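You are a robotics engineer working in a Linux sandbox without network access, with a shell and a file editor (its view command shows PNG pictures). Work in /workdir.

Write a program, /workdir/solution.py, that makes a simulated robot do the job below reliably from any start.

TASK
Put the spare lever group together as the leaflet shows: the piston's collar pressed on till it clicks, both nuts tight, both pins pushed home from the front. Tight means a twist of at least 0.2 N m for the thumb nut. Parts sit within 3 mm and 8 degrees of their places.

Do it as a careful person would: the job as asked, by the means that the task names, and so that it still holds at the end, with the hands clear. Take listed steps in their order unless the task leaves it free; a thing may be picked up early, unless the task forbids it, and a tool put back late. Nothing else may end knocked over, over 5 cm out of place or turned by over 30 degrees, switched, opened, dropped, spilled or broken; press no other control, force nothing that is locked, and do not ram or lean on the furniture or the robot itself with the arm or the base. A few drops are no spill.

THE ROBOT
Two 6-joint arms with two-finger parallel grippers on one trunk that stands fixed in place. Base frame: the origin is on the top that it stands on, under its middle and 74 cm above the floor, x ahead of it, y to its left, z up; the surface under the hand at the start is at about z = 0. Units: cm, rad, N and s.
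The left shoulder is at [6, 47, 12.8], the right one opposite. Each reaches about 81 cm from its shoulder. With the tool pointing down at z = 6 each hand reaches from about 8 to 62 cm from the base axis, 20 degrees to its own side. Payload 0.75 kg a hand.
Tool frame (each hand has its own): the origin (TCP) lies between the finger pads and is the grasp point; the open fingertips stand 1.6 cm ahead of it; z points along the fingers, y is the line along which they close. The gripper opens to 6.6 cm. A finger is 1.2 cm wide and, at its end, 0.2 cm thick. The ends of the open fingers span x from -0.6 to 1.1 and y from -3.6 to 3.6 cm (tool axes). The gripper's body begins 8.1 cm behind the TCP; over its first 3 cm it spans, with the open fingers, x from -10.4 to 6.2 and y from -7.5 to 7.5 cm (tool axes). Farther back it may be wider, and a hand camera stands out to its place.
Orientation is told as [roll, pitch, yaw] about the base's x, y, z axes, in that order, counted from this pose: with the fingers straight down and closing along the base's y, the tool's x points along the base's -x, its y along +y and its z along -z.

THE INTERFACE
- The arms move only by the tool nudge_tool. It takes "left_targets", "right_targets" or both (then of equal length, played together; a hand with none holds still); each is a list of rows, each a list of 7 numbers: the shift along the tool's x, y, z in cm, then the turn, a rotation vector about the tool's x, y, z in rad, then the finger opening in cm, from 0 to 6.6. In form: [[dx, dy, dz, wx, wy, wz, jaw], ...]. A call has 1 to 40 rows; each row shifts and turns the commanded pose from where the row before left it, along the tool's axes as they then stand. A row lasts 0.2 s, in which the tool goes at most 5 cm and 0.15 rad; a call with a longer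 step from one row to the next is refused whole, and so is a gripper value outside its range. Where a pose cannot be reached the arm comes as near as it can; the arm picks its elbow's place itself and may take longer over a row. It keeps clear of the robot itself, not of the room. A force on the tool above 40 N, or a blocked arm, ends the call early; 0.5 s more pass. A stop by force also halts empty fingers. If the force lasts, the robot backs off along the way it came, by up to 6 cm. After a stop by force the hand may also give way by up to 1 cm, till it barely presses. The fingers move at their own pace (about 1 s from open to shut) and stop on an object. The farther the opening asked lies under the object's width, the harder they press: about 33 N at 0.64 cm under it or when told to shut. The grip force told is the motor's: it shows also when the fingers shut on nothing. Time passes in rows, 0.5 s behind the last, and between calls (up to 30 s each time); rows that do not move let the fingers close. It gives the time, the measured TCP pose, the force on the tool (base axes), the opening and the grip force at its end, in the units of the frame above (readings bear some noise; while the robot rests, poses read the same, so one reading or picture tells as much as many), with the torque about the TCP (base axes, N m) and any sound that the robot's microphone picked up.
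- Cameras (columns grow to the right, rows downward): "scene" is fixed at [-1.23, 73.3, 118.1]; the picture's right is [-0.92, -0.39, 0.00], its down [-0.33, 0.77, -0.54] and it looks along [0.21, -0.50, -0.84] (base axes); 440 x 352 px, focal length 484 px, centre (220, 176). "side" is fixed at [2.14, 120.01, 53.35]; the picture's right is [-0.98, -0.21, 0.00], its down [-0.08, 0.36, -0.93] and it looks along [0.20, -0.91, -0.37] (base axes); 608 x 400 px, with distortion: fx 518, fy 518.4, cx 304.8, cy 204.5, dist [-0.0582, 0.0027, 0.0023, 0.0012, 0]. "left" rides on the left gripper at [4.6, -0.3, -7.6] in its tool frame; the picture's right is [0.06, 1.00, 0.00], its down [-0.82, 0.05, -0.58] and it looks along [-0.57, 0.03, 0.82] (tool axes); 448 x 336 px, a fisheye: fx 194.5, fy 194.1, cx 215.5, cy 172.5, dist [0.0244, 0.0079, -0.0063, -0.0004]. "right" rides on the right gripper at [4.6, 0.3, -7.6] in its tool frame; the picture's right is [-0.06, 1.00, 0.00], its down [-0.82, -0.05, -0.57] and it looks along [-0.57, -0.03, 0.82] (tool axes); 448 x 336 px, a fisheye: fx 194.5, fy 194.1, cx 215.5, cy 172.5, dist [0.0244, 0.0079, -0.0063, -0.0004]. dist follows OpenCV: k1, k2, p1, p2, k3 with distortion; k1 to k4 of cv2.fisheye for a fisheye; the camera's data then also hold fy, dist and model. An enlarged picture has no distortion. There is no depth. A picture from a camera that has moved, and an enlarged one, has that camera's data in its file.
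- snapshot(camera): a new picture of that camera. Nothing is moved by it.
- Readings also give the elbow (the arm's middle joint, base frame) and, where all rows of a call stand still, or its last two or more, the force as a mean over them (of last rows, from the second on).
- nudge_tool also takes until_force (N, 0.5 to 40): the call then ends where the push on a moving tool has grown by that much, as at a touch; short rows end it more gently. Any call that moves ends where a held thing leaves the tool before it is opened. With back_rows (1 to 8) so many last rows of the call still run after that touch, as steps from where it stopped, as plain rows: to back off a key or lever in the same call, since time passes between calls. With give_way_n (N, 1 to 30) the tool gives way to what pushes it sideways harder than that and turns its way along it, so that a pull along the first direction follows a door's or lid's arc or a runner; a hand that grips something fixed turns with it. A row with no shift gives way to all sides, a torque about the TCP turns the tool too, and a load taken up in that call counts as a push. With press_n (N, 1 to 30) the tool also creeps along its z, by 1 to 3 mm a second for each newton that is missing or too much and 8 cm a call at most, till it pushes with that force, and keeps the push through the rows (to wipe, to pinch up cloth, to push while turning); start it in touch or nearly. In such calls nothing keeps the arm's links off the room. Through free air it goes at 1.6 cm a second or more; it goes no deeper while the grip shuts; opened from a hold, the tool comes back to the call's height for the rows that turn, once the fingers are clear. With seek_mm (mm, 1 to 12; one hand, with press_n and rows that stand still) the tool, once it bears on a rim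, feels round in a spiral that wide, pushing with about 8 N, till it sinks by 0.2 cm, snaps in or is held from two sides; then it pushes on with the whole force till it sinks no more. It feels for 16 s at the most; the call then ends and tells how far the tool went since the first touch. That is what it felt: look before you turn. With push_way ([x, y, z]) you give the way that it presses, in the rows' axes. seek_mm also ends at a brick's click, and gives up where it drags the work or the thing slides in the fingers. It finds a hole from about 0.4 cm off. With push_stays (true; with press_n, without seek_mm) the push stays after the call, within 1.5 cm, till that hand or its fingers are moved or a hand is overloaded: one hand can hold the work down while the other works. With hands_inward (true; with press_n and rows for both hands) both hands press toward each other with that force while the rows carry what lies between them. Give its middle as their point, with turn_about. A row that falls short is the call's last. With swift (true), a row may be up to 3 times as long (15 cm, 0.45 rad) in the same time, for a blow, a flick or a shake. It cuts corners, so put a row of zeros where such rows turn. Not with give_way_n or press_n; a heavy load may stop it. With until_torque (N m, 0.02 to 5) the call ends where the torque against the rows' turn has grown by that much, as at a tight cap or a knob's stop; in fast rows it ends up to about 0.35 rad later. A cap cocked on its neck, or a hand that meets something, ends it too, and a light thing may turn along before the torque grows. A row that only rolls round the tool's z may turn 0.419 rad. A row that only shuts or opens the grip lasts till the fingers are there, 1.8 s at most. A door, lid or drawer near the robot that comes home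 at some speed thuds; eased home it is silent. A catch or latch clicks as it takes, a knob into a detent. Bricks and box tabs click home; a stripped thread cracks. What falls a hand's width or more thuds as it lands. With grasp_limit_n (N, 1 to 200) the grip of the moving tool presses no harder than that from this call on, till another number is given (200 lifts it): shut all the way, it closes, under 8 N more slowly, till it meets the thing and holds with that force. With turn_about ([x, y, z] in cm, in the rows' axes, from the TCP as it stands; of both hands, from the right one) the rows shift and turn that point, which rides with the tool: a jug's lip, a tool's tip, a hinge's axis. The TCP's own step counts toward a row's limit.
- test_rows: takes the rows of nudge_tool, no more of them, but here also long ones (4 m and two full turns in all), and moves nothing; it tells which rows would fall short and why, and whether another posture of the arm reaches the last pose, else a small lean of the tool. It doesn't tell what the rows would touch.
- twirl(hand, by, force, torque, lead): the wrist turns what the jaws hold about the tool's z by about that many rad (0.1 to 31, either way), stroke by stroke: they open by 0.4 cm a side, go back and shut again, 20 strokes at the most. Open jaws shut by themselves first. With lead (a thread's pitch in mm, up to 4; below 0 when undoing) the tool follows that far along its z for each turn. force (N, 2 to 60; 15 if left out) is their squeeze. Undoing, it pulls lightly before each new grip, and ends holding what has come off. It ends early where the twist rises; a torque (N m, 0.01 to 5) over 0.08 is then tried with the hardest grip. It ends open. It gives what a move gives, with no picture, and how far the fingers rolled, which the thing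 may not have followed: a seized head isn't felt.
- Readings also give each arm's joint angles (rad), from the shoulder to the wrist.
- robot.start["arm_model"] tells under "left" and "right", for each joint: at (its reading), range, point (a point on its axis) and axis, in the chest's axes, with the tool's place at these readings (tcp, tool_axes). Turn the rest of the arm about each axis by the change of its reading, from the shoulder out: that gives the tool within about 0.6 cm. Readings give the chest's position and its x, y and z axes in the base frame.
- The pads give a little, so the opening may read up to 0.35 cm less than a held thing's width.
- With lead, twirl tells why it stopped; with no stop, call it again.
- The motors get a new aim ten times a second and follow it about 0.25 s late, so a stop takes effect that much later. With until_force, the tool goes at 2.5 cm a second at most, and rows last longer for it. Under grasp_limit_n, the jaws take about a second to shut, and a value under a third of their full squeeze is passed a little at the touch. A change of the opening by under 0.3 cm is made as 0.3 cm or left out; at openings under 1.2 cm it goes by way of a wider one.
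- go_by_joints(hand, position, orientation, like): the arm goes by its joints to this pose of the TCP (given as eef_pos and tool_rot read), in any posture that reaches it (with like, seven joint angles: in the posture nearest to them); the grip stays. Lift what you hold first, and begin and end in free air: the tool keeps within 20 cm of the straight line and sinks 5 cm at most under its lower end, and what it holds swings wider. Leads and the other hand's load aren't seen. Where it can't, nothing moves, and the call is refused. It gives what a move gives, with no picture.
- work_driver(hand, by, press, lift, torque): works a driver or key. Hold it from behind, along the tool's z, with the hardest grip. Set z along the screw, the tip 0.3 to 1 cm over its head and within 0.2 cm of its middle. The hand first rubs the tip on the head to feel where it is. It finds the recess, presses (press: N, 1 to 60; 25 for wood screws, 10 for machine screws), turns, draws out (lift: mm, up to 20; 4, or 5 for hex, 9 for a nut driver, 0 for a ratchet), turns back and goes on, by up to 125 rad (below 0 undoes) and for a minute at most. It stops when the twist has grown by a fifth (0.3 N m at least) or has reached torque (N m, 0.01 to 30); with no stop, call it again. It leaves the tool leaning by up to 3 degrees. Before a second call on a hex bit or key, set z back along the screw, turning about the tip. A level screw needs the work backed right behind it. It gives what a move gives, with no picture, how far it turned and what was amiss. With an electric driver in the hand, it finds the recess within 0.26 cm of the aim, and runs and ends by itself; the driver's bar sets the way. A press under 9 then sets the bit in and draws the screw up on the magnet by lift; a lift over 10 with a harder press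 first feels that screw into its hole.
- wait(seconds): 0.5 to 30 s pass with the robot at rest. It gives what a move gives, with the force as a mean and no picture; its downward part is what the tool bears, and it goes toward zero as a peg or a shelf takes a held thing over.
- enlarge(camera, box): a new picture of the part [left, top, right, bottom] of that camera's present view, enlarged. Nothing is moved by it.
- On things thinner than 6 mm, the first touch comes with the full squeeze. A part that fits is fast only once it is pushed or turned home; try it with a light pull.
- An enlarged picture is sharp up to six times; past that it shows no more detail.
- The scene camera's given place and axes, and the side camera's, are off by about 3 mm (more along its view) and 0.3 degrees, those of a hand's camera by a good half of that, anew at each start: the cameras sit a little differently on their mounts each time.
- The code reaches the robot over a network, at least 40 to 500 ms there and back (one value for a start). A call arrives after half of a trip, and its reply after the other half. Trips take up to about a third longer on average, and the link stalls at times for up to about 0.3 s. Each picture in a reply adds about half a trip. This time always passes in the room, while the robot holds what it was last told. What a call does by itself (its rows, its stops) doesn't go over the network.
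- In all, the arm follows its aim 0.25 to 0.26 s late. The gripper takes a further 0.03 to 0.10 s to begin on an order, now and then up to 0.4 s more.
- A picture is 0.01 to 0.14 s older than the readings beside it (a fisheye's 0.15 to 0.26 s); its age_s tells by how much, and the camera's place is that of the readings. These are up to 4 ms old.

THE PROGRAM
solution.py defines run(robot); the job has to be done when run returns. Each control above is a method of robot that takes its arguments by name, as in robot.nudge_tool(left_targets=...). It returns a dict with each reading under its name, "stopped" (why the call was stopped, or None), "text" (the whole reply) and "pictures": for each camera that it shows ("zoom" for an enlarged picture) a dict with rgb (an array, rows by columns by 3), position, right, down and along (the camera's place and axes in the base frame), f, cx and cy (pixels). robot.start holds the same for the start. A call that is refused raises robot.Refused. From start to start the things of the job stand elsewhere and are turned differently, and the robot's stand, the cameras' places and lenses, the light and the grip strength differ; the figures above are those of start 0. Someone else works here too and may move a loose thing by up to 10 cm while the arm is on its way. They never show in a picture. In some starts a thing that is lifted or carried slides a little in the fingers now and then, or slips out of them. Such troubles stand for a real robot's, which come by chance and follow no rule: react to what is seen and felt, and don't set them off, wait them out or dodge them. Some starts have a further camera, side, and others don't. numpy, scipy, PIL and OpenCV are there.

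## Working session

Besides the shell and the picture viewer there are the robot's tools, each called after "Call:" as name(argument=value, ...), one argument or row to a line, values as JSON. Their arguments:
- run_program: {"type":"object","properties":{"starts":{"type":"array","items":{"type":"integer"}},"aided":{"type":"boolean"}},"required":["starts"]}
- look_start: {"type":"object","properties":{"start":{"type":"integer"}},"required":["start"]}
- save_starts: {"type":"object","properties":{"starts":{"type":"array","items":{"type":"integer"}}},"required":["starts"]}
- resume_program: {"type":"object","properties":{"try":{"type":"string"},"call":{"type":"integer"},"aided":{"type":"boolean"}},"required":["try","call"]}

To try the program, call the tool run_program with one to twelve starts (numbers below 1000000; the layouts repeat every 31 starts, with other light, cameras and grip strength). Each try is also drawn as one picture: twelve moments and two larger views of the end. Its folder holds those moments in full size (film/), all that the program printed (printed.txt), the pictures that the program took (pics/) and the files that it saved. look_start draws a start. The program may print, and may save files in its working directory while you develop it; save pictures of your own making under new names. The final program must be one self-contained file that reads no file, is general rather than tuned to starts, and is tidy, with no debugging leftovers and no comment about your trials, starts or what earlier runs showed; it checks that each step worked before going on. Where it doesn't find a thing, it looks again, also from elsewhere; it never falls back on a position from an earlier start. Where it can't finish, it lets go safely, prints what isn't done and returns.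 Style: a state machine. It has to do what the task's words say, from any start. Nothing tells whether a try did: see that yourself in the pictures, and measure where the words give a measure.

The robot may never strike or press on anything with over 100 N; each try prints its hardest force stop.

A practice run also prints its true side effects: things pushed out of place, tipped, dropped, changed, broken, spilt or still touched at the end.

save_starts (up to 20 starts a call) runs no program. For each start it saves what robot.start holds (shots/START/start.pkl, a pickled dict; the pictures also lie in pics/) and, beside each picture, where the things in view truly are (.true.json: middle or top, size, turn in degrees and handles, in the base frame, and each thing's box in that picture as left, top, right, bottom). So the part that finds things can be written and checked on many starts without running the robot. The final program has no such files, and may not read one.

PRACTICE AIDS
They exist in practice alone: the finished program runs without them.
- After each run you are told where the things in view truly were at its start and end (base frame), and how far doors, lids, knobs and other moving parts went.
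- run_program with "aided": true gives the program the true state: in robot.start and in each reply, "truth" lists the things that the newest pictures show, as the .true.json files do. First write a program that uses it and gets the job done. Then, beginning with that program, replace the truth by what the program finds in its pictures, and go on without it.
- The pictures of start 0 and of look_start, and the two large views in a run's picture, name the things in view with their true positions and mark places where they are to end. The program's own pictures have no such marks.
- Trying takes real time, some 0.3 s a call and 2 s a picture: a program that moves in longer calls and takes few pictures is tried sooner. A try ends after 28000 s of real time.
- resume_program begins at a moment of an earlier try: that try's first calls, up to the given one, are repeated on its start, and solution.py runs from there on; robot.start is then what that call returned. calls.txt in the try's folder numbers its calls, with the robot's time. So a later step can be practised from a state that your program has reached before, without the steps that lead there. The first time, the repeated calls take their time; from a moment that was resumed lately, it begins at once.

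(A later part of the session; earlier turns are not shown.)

```bash
cd /workdir && cat src/h_views.py && cat src/c_parts.py
```

```text
# ---------------------------------------------------------------- what stands out from the table

def grid(*ranges):
    return np.stack(np.meshgrid(*(np.arange(*r) for r in ranges), indexing="ij"), -1).astype(float)


WORK_AREA = grid((2, 60.1, 0.5), (-52, 52.1, 0.5), (0, 1)).reshape(-1, 3)
TALLEST = 19.5  # of the things on the table, but for leaflets and walls
LEAFLET_SLOPE = 0.28  # a leaflet that stands on the table leans back by at least this much
TILTS = np.array([EYE] + [rot(rot_z(a)[:, 0] * tilt) for tilt in np.arange(1, 9) * 0.1 for a in np.arange(16) * math.pi / 8])


def hues(rgb):
    """How green, how warm and how bright each pixel is."""
    r, g, b = np.log(cv2.GaussianBlur(rgb.astype(np.float32), (0, 0), 0.6) + 3).transpose(2, 0, 1)
    return np.dstack([g - (r + b) / 2, r - b, g])


def perches(kind, support, solids):
    """The poses in which a round part comes to rest on a `support` or leans on it, among these solids."""
    pitch, points = 0.3, support.points()
    low, high = points.min(0) - 2 * kind.high[0], points.max(0) + 2 * kind.high[0]
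    spots = grid((low[0], high[0], pitch), (low[1], high[1], pitch), (0, 1))[:, :, 0]
    tops = np.zeros(spots.shape[:2])
    for at, size in solids:
        under = Room([(at, size)], table=False).distance(spots.reshape(-1, 3) + UP * at[2, 3]) <= 0
        tops = np.maximum(tops, under.reshape(tops.shape) * carry(at, CUBE * size[:3])[:, 2].max())
    sole = kind.points[kind.points[:, 2] < 0.05]
    lifts = np.array([np.max([np.roll(tops, -np.round(p[:2] / pitch).astype(int), (0, 1)) - p[2] for p in sole @ R.T], 0)
                      for R in TILTS])
    spots[..., 2], tilts = lifts.min(0), TILTS[lifts.argmin(0)]
    resting = (spots[..., 2] > 0.1) & (tilts[..., 2, 2] > TILTS[-1, 2, 2] + 0.01)
    return np.array([frame(R, spot) for R, spot in zip(tilts[resting], spots[resting])])


class View:
    """A picture, with the pixels that show the bare table, dark things, and anything but the robot."""

    def __init__(self, picture, camera, robot_solids):
        self.picture, self.camera = picture, camera
        self.reading = camera.holder and camera.holder.reading.copy()
        self.open = ~self.covered(robot_solids, 2)
        if camera.holder:
            tips = picture.project(carry(inv(camera.pose), [PINCH + (0, s * camera.holder.width / 2, 0) for s in (-1, 1)]))
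            v, u = np.indices(self.open.shape)
            margin = 0.03 * picture.f[0]
            between = (u > tips[0, 0] + margin) & (u < tips[1, 0] - margin) & (v < picture.centre[1] + 0.5 * picture.f[0])
            self.open &= between | (v < tips[:, 1].min() - margin)
        hue = hues(picture.rgb)
        if camera.table_hue is None:
            seen = self.sample(hue, WORK_AREA[::7])[self.sample(self.open, WORK_AREA[::7])]
            near = (seen[:, 0] > 0.07) & (seen[:, 0] < 0.25) & (seen[:, 1] < 0.8)
            for _ in range(3):
                camera.table_hue = np.median(seen[near], 0) if near.any() else None
                near = near.any() and (np.abs(seen - camera.table_hue) < (0.05, 0.12, 0.6)).all(1)
        off = hue - (9.0 if camera.table_hue is None else camera.table_hue)
        unlike = (off[..., 0] / 0.06) ** 2 + (off[..., 1] / 0.16) ** 2
        like = ((unlike < 0.5) & (np.abs(off[..., 2]) < 0.7)).astype(np.float32)
        shade = cv2.GaussianBlur(off[..., 2].astype(np.float32) * like, (0, 0), 9) / (cv2.GaussianBlur(like, (0, 0), 9) + 0.01)
        lighter = off[..., 2] - shade
        self.table = unlike + (lighter / 0.42) ** 2 < 1
        self.dark = ~self.table & (lighter < -0.1) & (off[..., 1] < 0.3 + 0.3 * lighter ** 2)

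    def pose(self):
        """Where the camera was, by what is known now."""
        arm = self.camera.holder
        return arm.pose_at(self.reading + arm.offsets) @ self.camera.pose if arm else self.camera.pose

    def sample(self, image, points):
        """The image's values at points of the base frame; zero for those outside the picture."""
        local = carry(inv(self.pose()), points)
        uv = self.picture.project(local)
        inside = self.picture.shows(uv, 1) & (local[..., 2] > 1)
        u, v = np.moveaxis(np.round(uv * inside[..., None]).astype(int), -1, 0)
        return image[v, u] * inside.reshape(inside.shape + (1,) * (image.ndim - 2))

    def covered(self, solids, margin):
        """The pixels that these solids cover."""
        image, back = np.zeros(self.picture.rgb.shape[:2], np.uint8), inv(self.pose())
        for solid in solids:
            points = carry(back, solid_skin(solid, 3.0))
            uv = self.picture.project(points[points[:, 2] > 0.2 * np.linalg.norm(points, axis=1)])
            if len(uv) > 2:
                cv2.fillConvexPoly(image, cv2.convexHull(np.round(uv).astype(np.int32)), 1)
        return cv2.dilate(image, np.ones((2 * margin + 1,) * 2)) > 0

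    def marks(self, kind):
        """The pixels that may show a part of this kind."""
        if kind in (SEAL, NUT):
            return self.dark
        return ~self.table & ~self.dark if kind is SPACER else ~self.table

    def lacks(self, thing):
        """Whether the bare table shows where a thing is believed to stand."""
        points = thing.points()
        seen = self.sample(self.open, points)
        bare = self.sample(cv2.erode(self.table.astype(np.uint8), np.ones((3, 3))) > 0, points)
        return seen.mean() > 0.5 and bare[seen].mean() > (0.15 if thing.kind in (HEAD, BOARD) else 0.5)

    def likely_poses(self, kind, rest, spots, taken):
        """Poses at which a thing in its pose of `rest` is all marked, with little that is marked round its foot."""
        marks, usable = self.marks(kind), self.open & ~taken
        play = max(1, round(0.3 * self.picture.f[0] / max(self.pose()[2, 3], 40.0)))
        wide = cv2.dilate(marks.astype(np.uint8), np.ones((2 * play + 1,) * 2)) > 0
        body = carry(rest, kind.points)
        inner = body[np.random.default_rng(0).permutation(len(body))[:60]]
        foot = body[body[:, 2] < body[:, 2].min() + 1.3] * (1, 1, 0)
        ways = np.array([rot_z(a)[:, 0] for a in np.arange(24) * math.pi / 12])
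        rim = np.array([foot[r > r.max() - 0.02].mean(0) for r in ways @ foot.T]) + ways
        span = 0.0 if stands_up(rest) and kind.symmetry != 1 and kind is not COVER else math.pi * (1 if kind is COVER else 2)
        spots = spots[::1 if kind.radius < 10 else 3]
        spots = spots[self.sample(wide & usable, spots + inner[np.argmin(np.linalg.norm(inner, axis=1))])]
        eye, rated = self.pose()[:3, 3], []
        for yaw in np.arange(0, span + 0.01, 1.1 / min(kind.radius, 11.0)):
            R, here = rot_z(yaw).T, spots
            for point in inner[:12] @ R:
                here = here[~self.sample(self.open & ~wide, here + point)]
            here = here[self.sample(usable, here[:, None] + inner[:12] @ R).mean(1) > 0.6]
            sight = eye - here
            facing = -(sight @ (ways @ R).T) * body[:, 2].max() < sight[:, 2:]
            bare = (self.sample(usable & ~marks, here[:, None] + rim @ R) & facing).sum(1) / facing.sum(1)
            here, bare = here[bare > 0.35], bare[bare > 0.35]
            seen = self.sample(usable, here[:, None] + inner @ R)
            filled = (self.sample(wide, here[:, None] + inner @ R) & seen).sum(1) / (seen.sum(1) + 0.5)
            score = filled ** 4 * bare
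            rated += [(score[i], flat(*here[i], yaw) @ rest) for i in np.argsort(-score)[:20 if span else 400]]
        picked, shapes, large = [], np.full((1, *inner.shape), np.inf), kind.radius > 10
        for score, pose in sorted(rated, key=lambda r: -r[0]):
            if score < 0.3 or len(picked) == (8 if large else 50):
                break
            if np.linalg.norm(shapes - carry(pose, inner), axis=2).mean(1).min() > max(2.2, 0.4 * kind.radius):
                picked.append(pose)
                shapes = np.vstack([shapes, carry(pose, inner)[None]])
        return picked if large else sorted(picked, key=lambda pose: -self.overlap(kind, pose, taken))[:6]

    def likeliest(self, kind, poses):
        """The few of these poses, well apart, at which a part's edges and its marks show best."""
        back = inv(self.pose())
        points, tangents = edge_samples(self.picture, kind.body, back @ shift(*poses[:, :3, 3].mean(0)), (), 4, 70)

        def placed(local):
            return local @ poses[:, :3, :3].transpose(0, 2, 1) + poses[:, None, :3, 3]

        uv, ahead = (self.picture.project(carry(back, placed(p))) for p in (points, points + 0.01 * tangents))
        nearness = self.picture.edge_nearness(uv, (ahead - uv)[..., ::-1] * (-1, 1), 3)
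        marked = self.sample(self.marks(kind) & self.open, placed(kind.points[::5] * (0.85, 0.85, 1)))
        scores, picked = nearness.sum(1) / max(len(points), 1) * marked.mean(1), []
        while scores.max() > 0.3 and len(picked) < 3:
            picked.append(poses[scores.argmax()])
            scores[np.linalg.norm(poses[:, :3, 3] - picked[-1][:3, 3], axis=1) < 1.5] = 0
        return picked

    def overlap(self, kind, pose, others):
        """How well the marked pixels at and round a thing match its outline, from 0 to 1."""
        eye, body = self.pose()[:3, 3], carry(pose, kind.points)
        shadow = eye + (body - eye) * eye[2] / np.maximum(eye[2] - body[:, 2:], 5.0)
        pitch = max(0.15, np.ptp(shadow, axis=0).max() / 90)
        spots = grid(*((low - 1.5, high + 1.5, pitch) for low, high in zip(shadow.min(0)[:2], shadow.max(0))), (0, 1))[:, :, 0]
        local = carry(inv(pose), spots.reshape(-1, 3))
        inside = np.any([s.hides(carry(inv(pose), eye), local, 1.01) for s in kind.body], 0).reshape(spots.shape[:2])
        near = (ndimage.distance_transform_edt(~inside) * pitch < 1.3) & self.sample(self.open & ~others, spots)
        marked = self.sample(self.marks(kind), spots) & near
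        return (inside & marked).sum() / max((inside & near | marked).sum(), 1)


class Unsurveyed:
    """Before the table has been seen, something tall may stand anywhere on it."""

    @staticmethod
    def distance(points):
        return outside(points[:, 2] - TALLEST, 14.0 - points[:, 0])


class Clutter:
    """The things that are no part of the job, as the space that no view shows to be empty."""

    LOW, HIGH = np.array([4.0, -66.0, 0.0]), np.array([74.0, 66.0, 29.0])

    def __init__(self, views, known):
        cells = grid(*zip(self.LOW, self.HIGH))
        empty = np.zeros(cells.shape[:3], bool)
        for view in views:
            bare = ndimage.distance_transform_edt(view.table & view.open) / view.picture.f[0]
            empty |= view.sample(bare, cells) * np.linalg.norm(cells - view.pose()[:3, 3], axis=-1) > 0.6
        foreign = sum(view.sample(~view.table & view.open & ~view.covered(known, 3), cells[:, :, 0]) * 1 for view in views)
        apart = Room(known, table=False).distance(cells[:, :, 0].reshape(-1, 3)).reshape(foreign.shape) > 2.0
        foot = ndimage.binary_opening(~empty[:, :, 0] & (foreign >= 2) & apart, np.ones((2, 2)))
        standing = foot[:, :, None] & (np.cumsum(empty, 2) == 0)
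        walls = ndimage.maximum_filter(ndimage.uniform_filter(foot * 1.0, 19, mode="nearest") > 0.88, 25)
        towers = ndimage.binary_opening(standing[:, :, 9] & ~walls, np.ones((4, 4)))
        overhang = (ndimage.distance_transform_edt(~towers) < 5.5) & towers.any() & apart
        hanging = ndimage.binary_opening(~empty & overhang[:, :, None] & (cells[..., 2] > 8), np.ones((2, 2, 2)))
        leaning = np.dstack([np.roll(foot, int(z * LEAFLET_SLOPE), 0) for z in cells[0, 0, :, 2]])
        self.solid = np.where(walls[:, :, None], standing & leaning, standing & (cells[..., 2] <= TALLEST))
        self.solid |= hanging & (cells[..., 2] <= TALLEST) & (leaning | ~standing | ~walls[:, :, None])
        self.field = ndimage.distance_transform_edt(~self.solid) - 0.5

    def distance(self, points):
        inside = np.clip(points, self.LOW, self.HIGH - 1)
        near = ndimage.map_coordinates(self.field, (inside - self.LOW).T, order=1)
        return np.maximum(near, np.hypot(np.maximum(near, 0), np.linalg.norm(points - inside, axis=1)) - 0.01)
# ---------------------------------------------------------------- solids, for keeping clear

def block(x0, x1, y0, y1, z0, z1, corner=0.0, hole=0.0, at=np.eye(4)):
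    """A solid: its pose, and its half sizes, corner radius and the radius of a hole along its z."""
    middle = shift((x0 + x1) / 2, (y0 + y1) / 2, (z0 + z1) / 2)
    return at @ middle, np.array([(x1 - x0) / 2, (y1 - y0) / 2, (z1 - z0) / 2, corner, hole])


def column(r, z0, z1, hole=0.0, at=np.eye(4)):
    return block(-r, r, -r, r, z0, z1, r, hole, at)


def posed(pose, solids):
    return [(pose @ at, size) for at, size in solids]


def skin(corners, spacing):
    """Points on the sides of a solid given by two matching loops of corners, and on its ends."""
    low, high = (np.array(c, float) for c in corners)
    levels = np.linspace(0, 1, int(math.ceil(np.linalg.norm(high - low, axis=1).max() / spacing)) + 1)
    points = []
    for t in levels:
        ring = low + (high - low) * t
        for a, b in zip(ring, np.roll(ring, -1, 0)):
            points.append(np.linspace(a, b, int(math.ceil(norm(b - a) / spacing + 1e-6)), endpoint=False))
    for ring in (low, high):
        n = int(math.ceil(max(norm(ring[1] - ring[0]), norm(ring[2] - ring[1])) / spacing)) + 1
        points += [np.linspace(a, b, n)[1:-1] for a, b in
                   zip(np.linspace(ring[0], ring[1], n)[1:-1], np.linspace(ring[3], ring[2], n)[1:-1])]
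    return np.vstack(points)


def solid_skin(solid, spacing):
    at, (x, y, z, corner, hole) = solid
    points = skin([[(a, b, h) for a, b in outline(-x, x, -y, y)] for h in (-z, z)], spacing)
    core = np.clip(points[:, :2], [corner - x, corner - y], [x - corner, y - corner])
    off = points[:, :2] - core
    points[:, :2] = core + off * np.minimum(1, corner / (np.linalg.norm(off, axis=1, keepdims=True) + 1e-9))
    return carry(at, points[np.hypot(points[:, 0], points[:, 1]) >= hole])


class Room:
    """Solids, the table and other clutter, with the distance from points to the nearest of them."""

    def __init__(self, solids, clutter=None, table=True):
        self.back = np.array([inv(at)[:3] for at, _ in solids]).reshape(-1, 3, 4)
        self.size = np.array([size for _, size in solids]).reshape(-1, 5)
        self.clutter, self.table = clutter, table

    def distance(self, points, within=6.0):
        nearest = np.minimum(points[:, 2], within) if self.table else np.full(len(points), within)
        if self.clutter:
            nearest = np.minimum(nearest, self.clutter.distance(points))
        middle = (points.min(0) + points.max(0)) / 2
        span = norm(points.max(0) - middle) + within
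        near = np.linalg.norm(np.maximum(np.abs(self.back @ np.r_[middle, 1]) - self.size[:, :3], 0), axis=1) < span
        if near.any():
            local = np.abs(self.back[near, :, :3] @ points.T + self.back[near, :, 3:])
            x, y, z, corner, hole = self.size[near].T[:, :, None]
            across = outside(local[:, 0] - x + corner, local[:, 1] - y + corner) - corner
            across = np.where(hole > 0, np.maximum(across, hole - np.hypot(local[:, 0], local[:, 1])), across)
            nearest = np.minimum(nearest, outside(across, local[:, 2] - z).min(0))
        return nearest


def outside(a, b):
    """The signed distance to the quadrant in which a and b are both below zero."""
    return np.hypot(np.maximum(a, 0), np.maximum(b, 0)) + np.minimum(np.maximum(a, b), 0)


# ---------------------------------------------------------------- the parts, each in its own frame

class Kind:
    """A kind of part: the shapes that show, the solids to keep clear of, and its symmetry about z (0: round)."""

    def __init__(self, name, body, solids, symmetry, kg=0.1):
        self.name, self.body, self.solids, self.symmetry, self.kg = name, body, solids, symmetry, kg
        self.points = np.vstack([solid_skin(s, 0.9) for s in solids])
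        self.low, self.high = self.points.min(0), self.points.max(0)
        self.middle = (self.low + self.high) / 2
        self.radius = float(np.linalg.norm(self.points - self.middle, axis=1).max())


ALONG_X, ALONG_Y = frame(rot_y(math.pi / 2)), frame(rot_x(-math.pi / 2))
FRONT = np.array([0.0, -1.0, 0.0])  # the side of the head's label, and of the pins' heads on the board
POST_X, STUD_Y, LIP_Z, STUD_TOP, PIVOT_Z, ROD_TOP = -4.8, 4.6, 9.62, 11.52, 14.8, 15.8


def tongue(x, hole_z):
    """The flat end with a cross hole that the post and the piston rod have."""
    flats = outline(x - 0.68, x + 0.68, -0.4, 0.4)
    return [prism(flats, hole_z - 0.8, hole_z + 0.68, holes=[((x, 0, hole_z), (0, 1, 0), 0.435)]),
            prism(flats, hole_z + 0.68, hole_z + 1, top=outline(x - 0.5, x + 0.5, -0.22, 0.22), draw="ts"),
            bore(0.343, 0.08, -0.4, 0.4, shift(x, 0, hole_z) @ ALONG_Y)]


def ring(inner, outer, c, squash=0.0):
    """A ring with chamfers, squashed along its y by a share of its width."""
    return [Lathe([(inner, c), (inner, 0.8 - c), (inner + c, 0.8), (outer - c, 0.8), (outer, 0.8 - c), (outer, c),
                   (outer - c, 0), (inner + c, 0), (inner, c)], np.diag([1, 1 - squash, 1, 1]),
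                  walls=(4,), mute=(6, 7, 8))]


def seal_body(width=4.8):
    return ring(1.45, 2.4, 0.08, max(0.0, 1 - (width + 0.05) / 4.8))


def cheek(y0, y1):
    pivots = (0.0, POST_X)
    return [prism(outline(-6.0, 2.6, -0.8, 0.8, 0.27, 2), y0, y1, ALONG_Y,
                  holes=[((x, 0, 0), (0, 0, 1), 0.435) for x in pivots]),
            *(bore(0.344, 0.08, y0, y1, shift(x) @ ALONG_Y) for x in pivots)]


HEAD = Kind(
    "group head",
    [box(-6.56, 14.58, -5.35, 5.35, 0, 1.2),
     box(4.8, 10.86, -4.31, -2.9, 1.1, 1.22, draw="t"),
     Lathe([(3.9, 1.2), (3.9, 2.24), (3.4, 2.74), (3.4, 8.12)], mute=(0, 2, 3), walls=()),
     prism(outline(-3.5, 3.5, -5.8, 5.8, 1.58), 8.12, 9.12, holes=[((0, 0, 0), (0, 0, 1), 2.865)]),
     Lathe([(2.855, 9.12), (2.745, 9.01), (2.745, 3.0)], mute=(2,), walls=()),
     *(Lathe([(0.38, 9.12), (0.38, STUD_TOP - 0.08), (0.3, STUD_TOP), (0, STUD_TOP)], shift(0, y))
       for y in (STUD_Y, -STUD_Y)),
     Lathe([(0.795, 1.2), (0.795, 14.0), (0, 14.0)], shift(POST_X), mute=(0,)),
     *tongue(POST_X, PIVOT_Z),
     box(11.55, 13.51, -1.27, 1.27, 1.2, 13.58)],
    [block(-6.56, 14.58, -5.35, 5.35, 0, 1.2), column(3.9, 1.2, 8.12, 2.745),
     block(-3.5, 3.5, -5.8, 5.8, 8.12, 9.12, 1.58, 2.745),
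     column(0.38, 9.12, STUD_TOP, at=shift(0, STUD_Y)), column(0.38, 9.12, STUD_TOP, at=shift(0, -STUD_Y)),
     column(0.8, 1.2, 14.0, at=shift(POST_X)), block(POST_X - 0.68, POST_X + 0.68, -0.4, 0.4, 14.0, ROD_TOP),
     block(11.55, 13.51, -1.27, 1.27, 1.2, 13.58)], 1)
BOARD_BLOCKS = [(-11.5, 11.5, -13, 13, 0, 0.8), (1, 10, 0, 2.03, 0.8, 4.82), (-9.52, -2.56, 7.34, 10.71, 0.8, 3.03),
                (6, 8.48, 7.34, 10.71, 0.8, 2.75), (-10, -3.05, -0.37, 0.37, 0.8, 1.8), (-10, -3.05, -5.37, -4.63, 0.8, 1.8)]
BOARD = Kind("parts board", [box(*b) for b in BOARD_BLOCKS], [block(*b) for b in BOARD_BLOCKS], 1)
LINER = Kind(
    "liner",
    [Lathe([(2.42, 0), (2.42, 6.27), (2.55, 6.4), (3.0, 6.4), (3.0, 6.1), (2.715, 6.1), (2.715, 0.15), (2.565, 0),
            (2.42, 0)], walls=(3, 5), mute=(7, 8))],
    [column(2.715, 0, 6.1, 2.42), column(3.0, 6.1, 6.4, 2.42)], 0)
PISTON = Kind(
    "piston",
    [Lathe([(0, 0), (2.35, 0), (2.35, 0.78), (1.39, 0.78), (1.39, 2.98), (1.19, 3.18), (0.795, 3.18)]),
     Lathe([(0.795, 3.18), (0.795, 10.93), (0.725, 11.0), (0, 11.0)], mute=(0,)),
     *tongue(0, 11.8)],
    [column(2.35, 0, 0.8), column(1.39, 0.8, 3.2), column(0.8, 3.2, 11.0), block(-0.68, 0.68, -0.4, 0.4, 11.0, 12.8)], 2)
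SEAL = Kind("seal", seal_body(), [column(2.4, 0, 0.8, 1.45)], 0)
SPACER = Kind("spacer ring", ring(1.43, 2.3, 0.087), [column(2.3, 0, 0.8, 1.43)], 0)
COLLAR = Kind(
    "collar",
    [Lathe([(0.828, 0), (0.828, 1.6), (1.25, 1.6), (1.35, 1.5), (1.35, 0.4), (2.2, 0.4), (2.2, 0), (0.828, 0)],
           walls=(3, 5), mute=(7,))],
    [column(2.2, 0, 0.4, 0.83), column(1.35, 0.4, 1.6, 0.83)], 0)
COVER_HOLES = [(0, 0.845), (STUD_Y, 0.454), (-STUD_Y, 0.454)]
COVER = Kind(
    "cover",
    [prism(outline(-2.9, 2.9, -5.8, 5.8, 1.39), 0, 1, holes=[((0, y, 0), (0, 0, 1), r + 0.125) for y, r in COVER_HOLES]),
     *(bore(r, 0.115, 0, 1, shift(0, y)) for y, r in COVER_HOLES)],
    [block(-2.9, 2.9, -5.8, 5.8, 0, 1, 1.39, 0.845)], 2, kg=0.54)
NUT = Kind("thumb nut", [Lathe([(0, 0), (1.28, 0), (1.25, 1.53), (0, 1.53)])], [column(1.3, 0, 1.6)], 0)
LEVER = Kind(
    "lever",
    [*cheek(0.44, 0.84), *cheek(-0.84, -0.44), box(-4.08, -3.52, -0.44, 0.44, -0.8, 0.8),
     box(0.73, 2.6, -0.44, 0.44, -0.8, 0.8), Lathe([(0.48, 2.6), (0.48, 8.02)], ALONG_X),
     Lathe([(0, 8.02), (0.77, 8.02), (1.08, 9.19), (1.08, 16.02), (0.68, 16.84), (0, 16.84)], ALONG_X, mute=(2, 3))],
    [block(-6.0, 2.6, -0.84, 0.84, -0.8, 0.8), column(0.48, 2.6, 8.02, at=ALONG_X),
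     column(1.1, 8.02, 16.84, at=ALONG_X)], 1)
PIN = Kind(
    "pin",
    [Lathe([(0, -1.6), (0.61, -1.6), (0.69, -1.52), (0.69, 0), (0.3, 0)], mute=(2,)),
     Lathe([(0.3, 0), (0.3, 2.2), (0.12, 2.5), (0, 2.5)], mute=(0, 1))],
    [column(0.69, -1.6, 0), column(0.3, 0, 2.5)], 0)

# Where the board keeps its parts.
ON_BOARD = [(COVER, shift(-6.54, -2.49, 1.8)), (LEVER, shift(-5.35, 9.03, 3.9)),
            (PIN, shift(2.97, -0.05, 3.37) @ ALONG_Y), (PIN, shift(8.0, -0.05, 3.37) @ ALONG_Y)]
BOARD_TOP = 0.8


def lying_on(low_rim, high_rim):
    """The pose in which a turned part lies on two of its rims, each given by its radius and its z."""
    R = rot_y(math.atan2(high_rim[1] - low_rim[1], high_rim[0] - low_rim[0])) @ rot_z(math.pi / 2)
    return frame(R, UP * (R[2] @ (0, low_rim[0], -low_rim[1])))


TIPPED = {LINER: lying_on((2.715, 0.15), (3.0, 6.1)), PISTON: lying_on((2.35, 0.78), (0.795, 10.93))}


def stands_up(pose):
    return pose[2, 2] > 0.9


def rest_of(kind):
    """How a part lies on a level top."""
    return {PIN: shift(z=0.69) @ ALONG_X, LEVER: shift(z=0.8) @ frame(rot_y(-0.02))}.get(kind, np.eye(4))


# ---------------------------------------------------------------- the hand, in the tool's frame

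JAW_MAX = 6.6
PINCH = np.array([0.385, 0.0, 1.575])  # between the ends of the fingertips
FINGER_LOOPS = [[(x, y, z) for x, y in outline(*span)] for z, span in (
    (1.575, (-0.117, 0.888, -0.008, 0.15)), (-3.5, (-1.95, 1.82, 0.51, 2.62)), (-5.0, (-2.6, 2.4, 0.65, 2.8)),
    (-7.8, (-2.0, 2.0, 0.75, 2.8)))]
KNUCKLE = [(2.4, 0.8, -3.9), (2.4, 2.8, -3.9)]
PALM = [block(-2.4, 2.4, -7.5, 7.5, -10.1, -7.7), block(2.4, 6.2, -1.4, 1.4, -9.8, -7.0),
        block(-11.0, -2.4, -2.3, 2.3, -14.5, -8.1), block(-3.2, 3.2, -3.5, 3.5, -22.0, -10.1)]
FINGER_SKIN = np.vstack([skin(FINGER_LOOPS[i:i + 2], spacing) for i, spacing in enumerate((0.5, 0.9, 1.2))])
PALM_SKIN = np.vstack([solid_skin(s, 1.6) for s in PALM])


def finger_points(width):
    side = FINGER_SKIN + (0, width / 2, 0)
    return np.vstack([side, side * (1, -1, 1)])


def finger_body(width):
    """The fingers as the hand's camera sees them."""
    body = []
    for sign in (1, -1):
        tip, root, *rest = ([(x, sign * (y + width / 2), z) for x, y, z in ring] for ring in [*FINGER_LOOPS, KNUCKLE])
        half = [np.add(a, b) / 2 for a, b in zip(tip, root)]
        body += [Hull(tip + root, [(tip[2], tip[3]), (tip[0], half[0]), (tip[2], half[2])]), Hull(sum(rest, root))]
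    return body
```

```bash
cd /workdir && sed -n '/^ 535/,/^ 546/p' runs/069_start253/log.txt | cut -c1-250; echo ......; sed -n '/^ 242/,/^ 258/p' runs/068_start244/log.txt | cut -c1-250
```

```text
 535  745.6        rate scene collar [32.6  -0.27] 0.62 edges 0.75
 535  745.6        rate scene liner [32.6  -0.27] 0.07 edges 0.12
 535  745.6        rate scene piston [32.6  -0.27] 0.14 edges 0.20
 535  745.6        rate scene seal [32.6  -0.27] 0.01 edges 0.38
 535  745.6        rate scene spacer ring [32.6  -0.27] 0.22 edges 0.40
 535  745.6       see collar OK score 0.75 n 279 chi 0.2 off [-0.   -0.03 -0.02] [ 0.1  0.1 -0.1] sd 5.00 err [0.71 0.21 0.  ] tilt 0.0/0 yaw 0.0/-153.0 cpu 0.0
 535  745.6     -> True
 535  745.6  FELL collar found calls 11 [([31.7, -0.3, 0.8], 0, [-0.5, 7.6, 0.8])]
 535  745.6  STATE fetch | put the collar on | real 563 cpu 68
 535  745.6  take(collar,_)
 536  749.9   . nudge l 1  pos [24.77 46.29 30.77] F [1.4 1.7 0.4] M [ 0.02  0.   -0.03] w 4.1 0.0  
 536  749.9   approach(left,_)
 536  749.9    park(right)
 536  749.9     travel(right,_)
 537  755.8      . nudge r 26  pos [ 25.18 -48.2   30.03] F [5.8 1.4 3.7] M [-0.09 -0.23 -0.01] w 6.59 0.0  
 538  756.7      . nudge r 2  pos [ 25.2  -48.05  30.03] F [-2.9 -1.1 -4.3] M [ 0.03 -0.26  0.03] w 6.59 0.1  
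 538  756.7    travel(left,_,_)
 539  763.0     . nudge l 28  pos [32.77  1.12 19.2 ] F [-4.7  7.  -1.4] M [ 0.19  0.05 -0.13] w 4.1 0.1  
 539  763.0     check_table(left)
 541  764.4     . nudge l 3  pos [32.72  0.79 15.35] F [ 2.8 -0.9  3.5] M [ 0.11  0.1  -0.16] w 4.1 0.0  
 541  764.4   sight(left,collar)
 542  764.4      see collar OK score 0.79 n 318 chi 3.2 off [ 0.02 -0.2  -0.07] [-0.2  0.  -0. ] sd 0.23 err [ 0.76  0.23 -0.  ] tilt 0.0/0 yaw 0.0/-153.0 cpu 0.2
 543  767.5   . nudge l 15  pos [32.95  0.5  11.71] F [-5.5  7.6  3.1] M [-0.19 -0.22  0.16] w 4.03 0.0 ['stops so far: 1, the hardest at 55 N', 'stopped in row 11 (left hand): the force on the tool passed its limit at 55 N (the readings are from aft
 543  767.5  TRACE play < drive < step < settle < settle < take < fetch
 543  767.5  CHECKPOINT t543 543
 543  767.5  PRINT Trouble while trying to put the collar on: the left arm stopped in row 11 (left hand): the force on the tool passed its limit at 55 N (the readings are from after the stop); the commanded pose is now the measured one
 543  767.5  STATE recover | put the collar on | real 572 cpu 69
 543  767.5  check_load(left,_)
 543  767.5  retreat(left)
 544  768.9   . nudge l 3 {'grasp_limit_n': 200} pos [32.75  0.71 11.69] F [-5.9 11.5  3.1] M [-0.05 -0.05  0.22] w 4.64 0.0 ['stops so far: 1, the hardest at 55 N'] 
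 544  768.9   withdraw(left,_)
 545  772.9    . nudge l 17  pos [32.65  0.96 22.03] F [ 0.2 -0.4 -3.6] M [-0.17 -0.07  0.15] w 4.81 0.0 ['stops so far: 1, the hardest at 55 N'] 
 545  772.9  check_load(right,_)
 545  772.9  retreat(right)
 545  772.9  STATE fetch | put the collar on | real 575 cpu 69
 545  772.9  take(collar,_)
 546  774.5   . nudge l 1  pos [32.62  0.99 22.25] F [-0.8  0.3 -4.3] M [-0.15 -0.04  0.14] w 4.1 0.0 ['stops so far: 1, the hardest at 55 N'] 
......
 242  314.7     . nudge l 13  pos [11.07 10.59  5.88] F [ 0.7 -0.4 -0.1] M [ 0.03 -0.05 -0.03] w 0.0 21.4 ['stopped in row 11 (left hand): the held thing left the tool; the commanded pose is now the measured one'] 
 242  314.7  TRACE play < drive < travel < approach < approach < bring < fit
 242  314.7  CHECKPOINT t242 242
 242  314.7  PRINT Trouble while trying to put the liner in: the left arm stopped in row 11 (left hand): the held thing left the tool; the commanded pose is now the measured one
 242  314.7  STATE recover | put the liner in | real 452 cpu 72
 242  314.7  check_load(left,_)
 243  315.9   . nudge l 3  pos [11.07 10.6   5.88] F [-0.3 -0.2  0.3] M [ 0.03  0.   -0.06] w 0.0 21.8  
 243  315.9  retreat(left)
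 244  317.2   . nudge l 3 {'grasp_limit_n': 200} pos [11.11 10.63  5.86] F [ 0.6  0.5 -1.4] M [ 0.01  0.09 -0.03] w 0.8 0.1  
 244  317.2   withdraw(left,_)
 245  319.0    . nudge l 6  pos [11.1  10.69  9.18] F [-1.   1.1 -5.2] M [-0.19 -0.02  0.09] w 0.8 0.1  
 245  319.0  check_load(right,_)
 245  319.0  retreat(right)
 245  319.0  STATE search | put the liner in | real 453 cpu 72
 245  319.0  search()
 246  321.4   . nudge l 3  pos [11.07 10.74  9.22] F [-1.6  3.4  0.4] M [-0.11 -0.08  0.06] w 6.59 0.1  
 246  321.4   search_with(left)
 247  321.4    seen_at_haunt(left,collar)
 248  321.4       see collar OK score 0.90 n 441 chi 18.2 off [ 0.72 -0.6  -0.17] [0.2 0.1 0.2] sd 0.23 err [ 0.4  -0.18  0.  ] tilt 0.0/0 yaw 14.5/-28.0 cpu 0.1
 248  321.4     -> True
 248  321.4  STATE fetch | put the liner in | real 455 cpu 72
 248  321.4  take(liner,_)
 249  325.6   . nudge l 1  pos [11.08 10.69  9.26] F [-1.7  2.1 -0.3] M [-0.07 -0.04  0.05] w 6.59 0.0  
 249  325.6   approach(left,_)
 249  325.6    park(right)
 249  325.6    travel(left,_,_)
 250  329.6     . nudge l 17  pos [31.56  9.42 18.17] F [-9.1  7.4 -2.6] M [ 0.01 -0.12  0.15] w 6.59 0.1  
 250  329.6     check_table(left)
 252  331.1     . nudge l 4  pos [31.49  9.32 12.54] F [ 2.3 -1.7  4.3] M [ 0.06  0.13 -0.09] w 6.59 0.0  
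 252  331.1   sight(left,liner)
 253  331.1      see liner REJECTED score 0.35 n 433 chi 20.2 off [-0.77  0.12  0.28] [-0.  -0.4  0.7] sd 0.20 err [0.31 1.76 0.05] tilt 87.4/87 yaw 89.6/90.0 cpu 0.2
 254  331.1      see liner OK score 0.72 n 441 chi 7.7 off [-1.33  0.14  0.89] [0.  0.2 0.9] sd 1.02 err [0.4  0.11 0.04] tilt 87.3/87 yaw 88.9/90.0 cpu 0.3
 255  335.0   . nudge l 10  pos [32.1   8.03  8.65] F [ 2.5 -0.5  1.9] M [-0.1   0.   -0.02] w 6.58 0.2 ['stops so far: 1, the hardest at 40 N', 'stopped in row 10 (left hand): the force on the tool passed its limit at 40 N (the readings are from aft
 255  335.0  TRACE play < drive < step < settle < settle < take < fetch
 255  335.0  CHECKPOINT t255 255
 255  335.0  PRINT Trouble while trying to put the liner in: the left arm stopped in row 10 (left hand): the force on the tool passed its limit at 40 N (the readings are from after the stop); the commanded pose is now the measured one
 255  335.0  STATE recover | put the liner in | real 468 cpu 76
 255  335.0  check_load(left,_)
 255  335.0  retreat(left)
 255  335.0   withdraw(left,_)
 256  339.8    . nudge l 21  pos [32.2   8.06 22.16] F [-1.3  1.5 -5.1] M [-0.08 -0.1   0.1 ] w 6.59 0.1 ['stops so far: 1, the hardest at 40 N'] 
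 256  339.8  check_load(right,_)
 256  339.8  retreat(right)
 256  339.8  STATE fetch | put the liner in | real 469 cpu 76
 256  339.8  STATE make_room | put the liner in | real 494 cpu 91
 256  339.8  TRACE make_room
 256  339.8  CHECKPOINT t256 256
 256  339.8  PRINT Trouble while trying to put the liner in: no grip for the liner
 256  339.8  STATE recover | put the liner in | real 494 cpu 91
 256  339.8  check_load(left,_)
 256  339.8  retreat(left)
 256  339.8  check_load(right,_)
 256  339.8  retreat(right)
 256  339.8  STATE give_up | put the liner in | real 494 cpu 91
 256  339.8  STATE finish | put the liner in | real 494 cpu 91
 256  339.8  park(left)
 256  339.8   travel(left,_)
 257  360.2    . nudge l 23  pos [25.27 47.13 29.93] F [ 5.6 -0.4  4.9] M [-0.05  0.03  0.01] w 6.59 0.0 ['stops so far: 1, the hardest at 40 N'] 
 258  361.1    . nudge l 2  pos [25.77 47.19 29.97] F [-5.5  0.6 -5.7] M [-0.02  0.18 -0.04] w 6.59 0.1 ['stops so far: 1, the hardest at 40 N'] 
```

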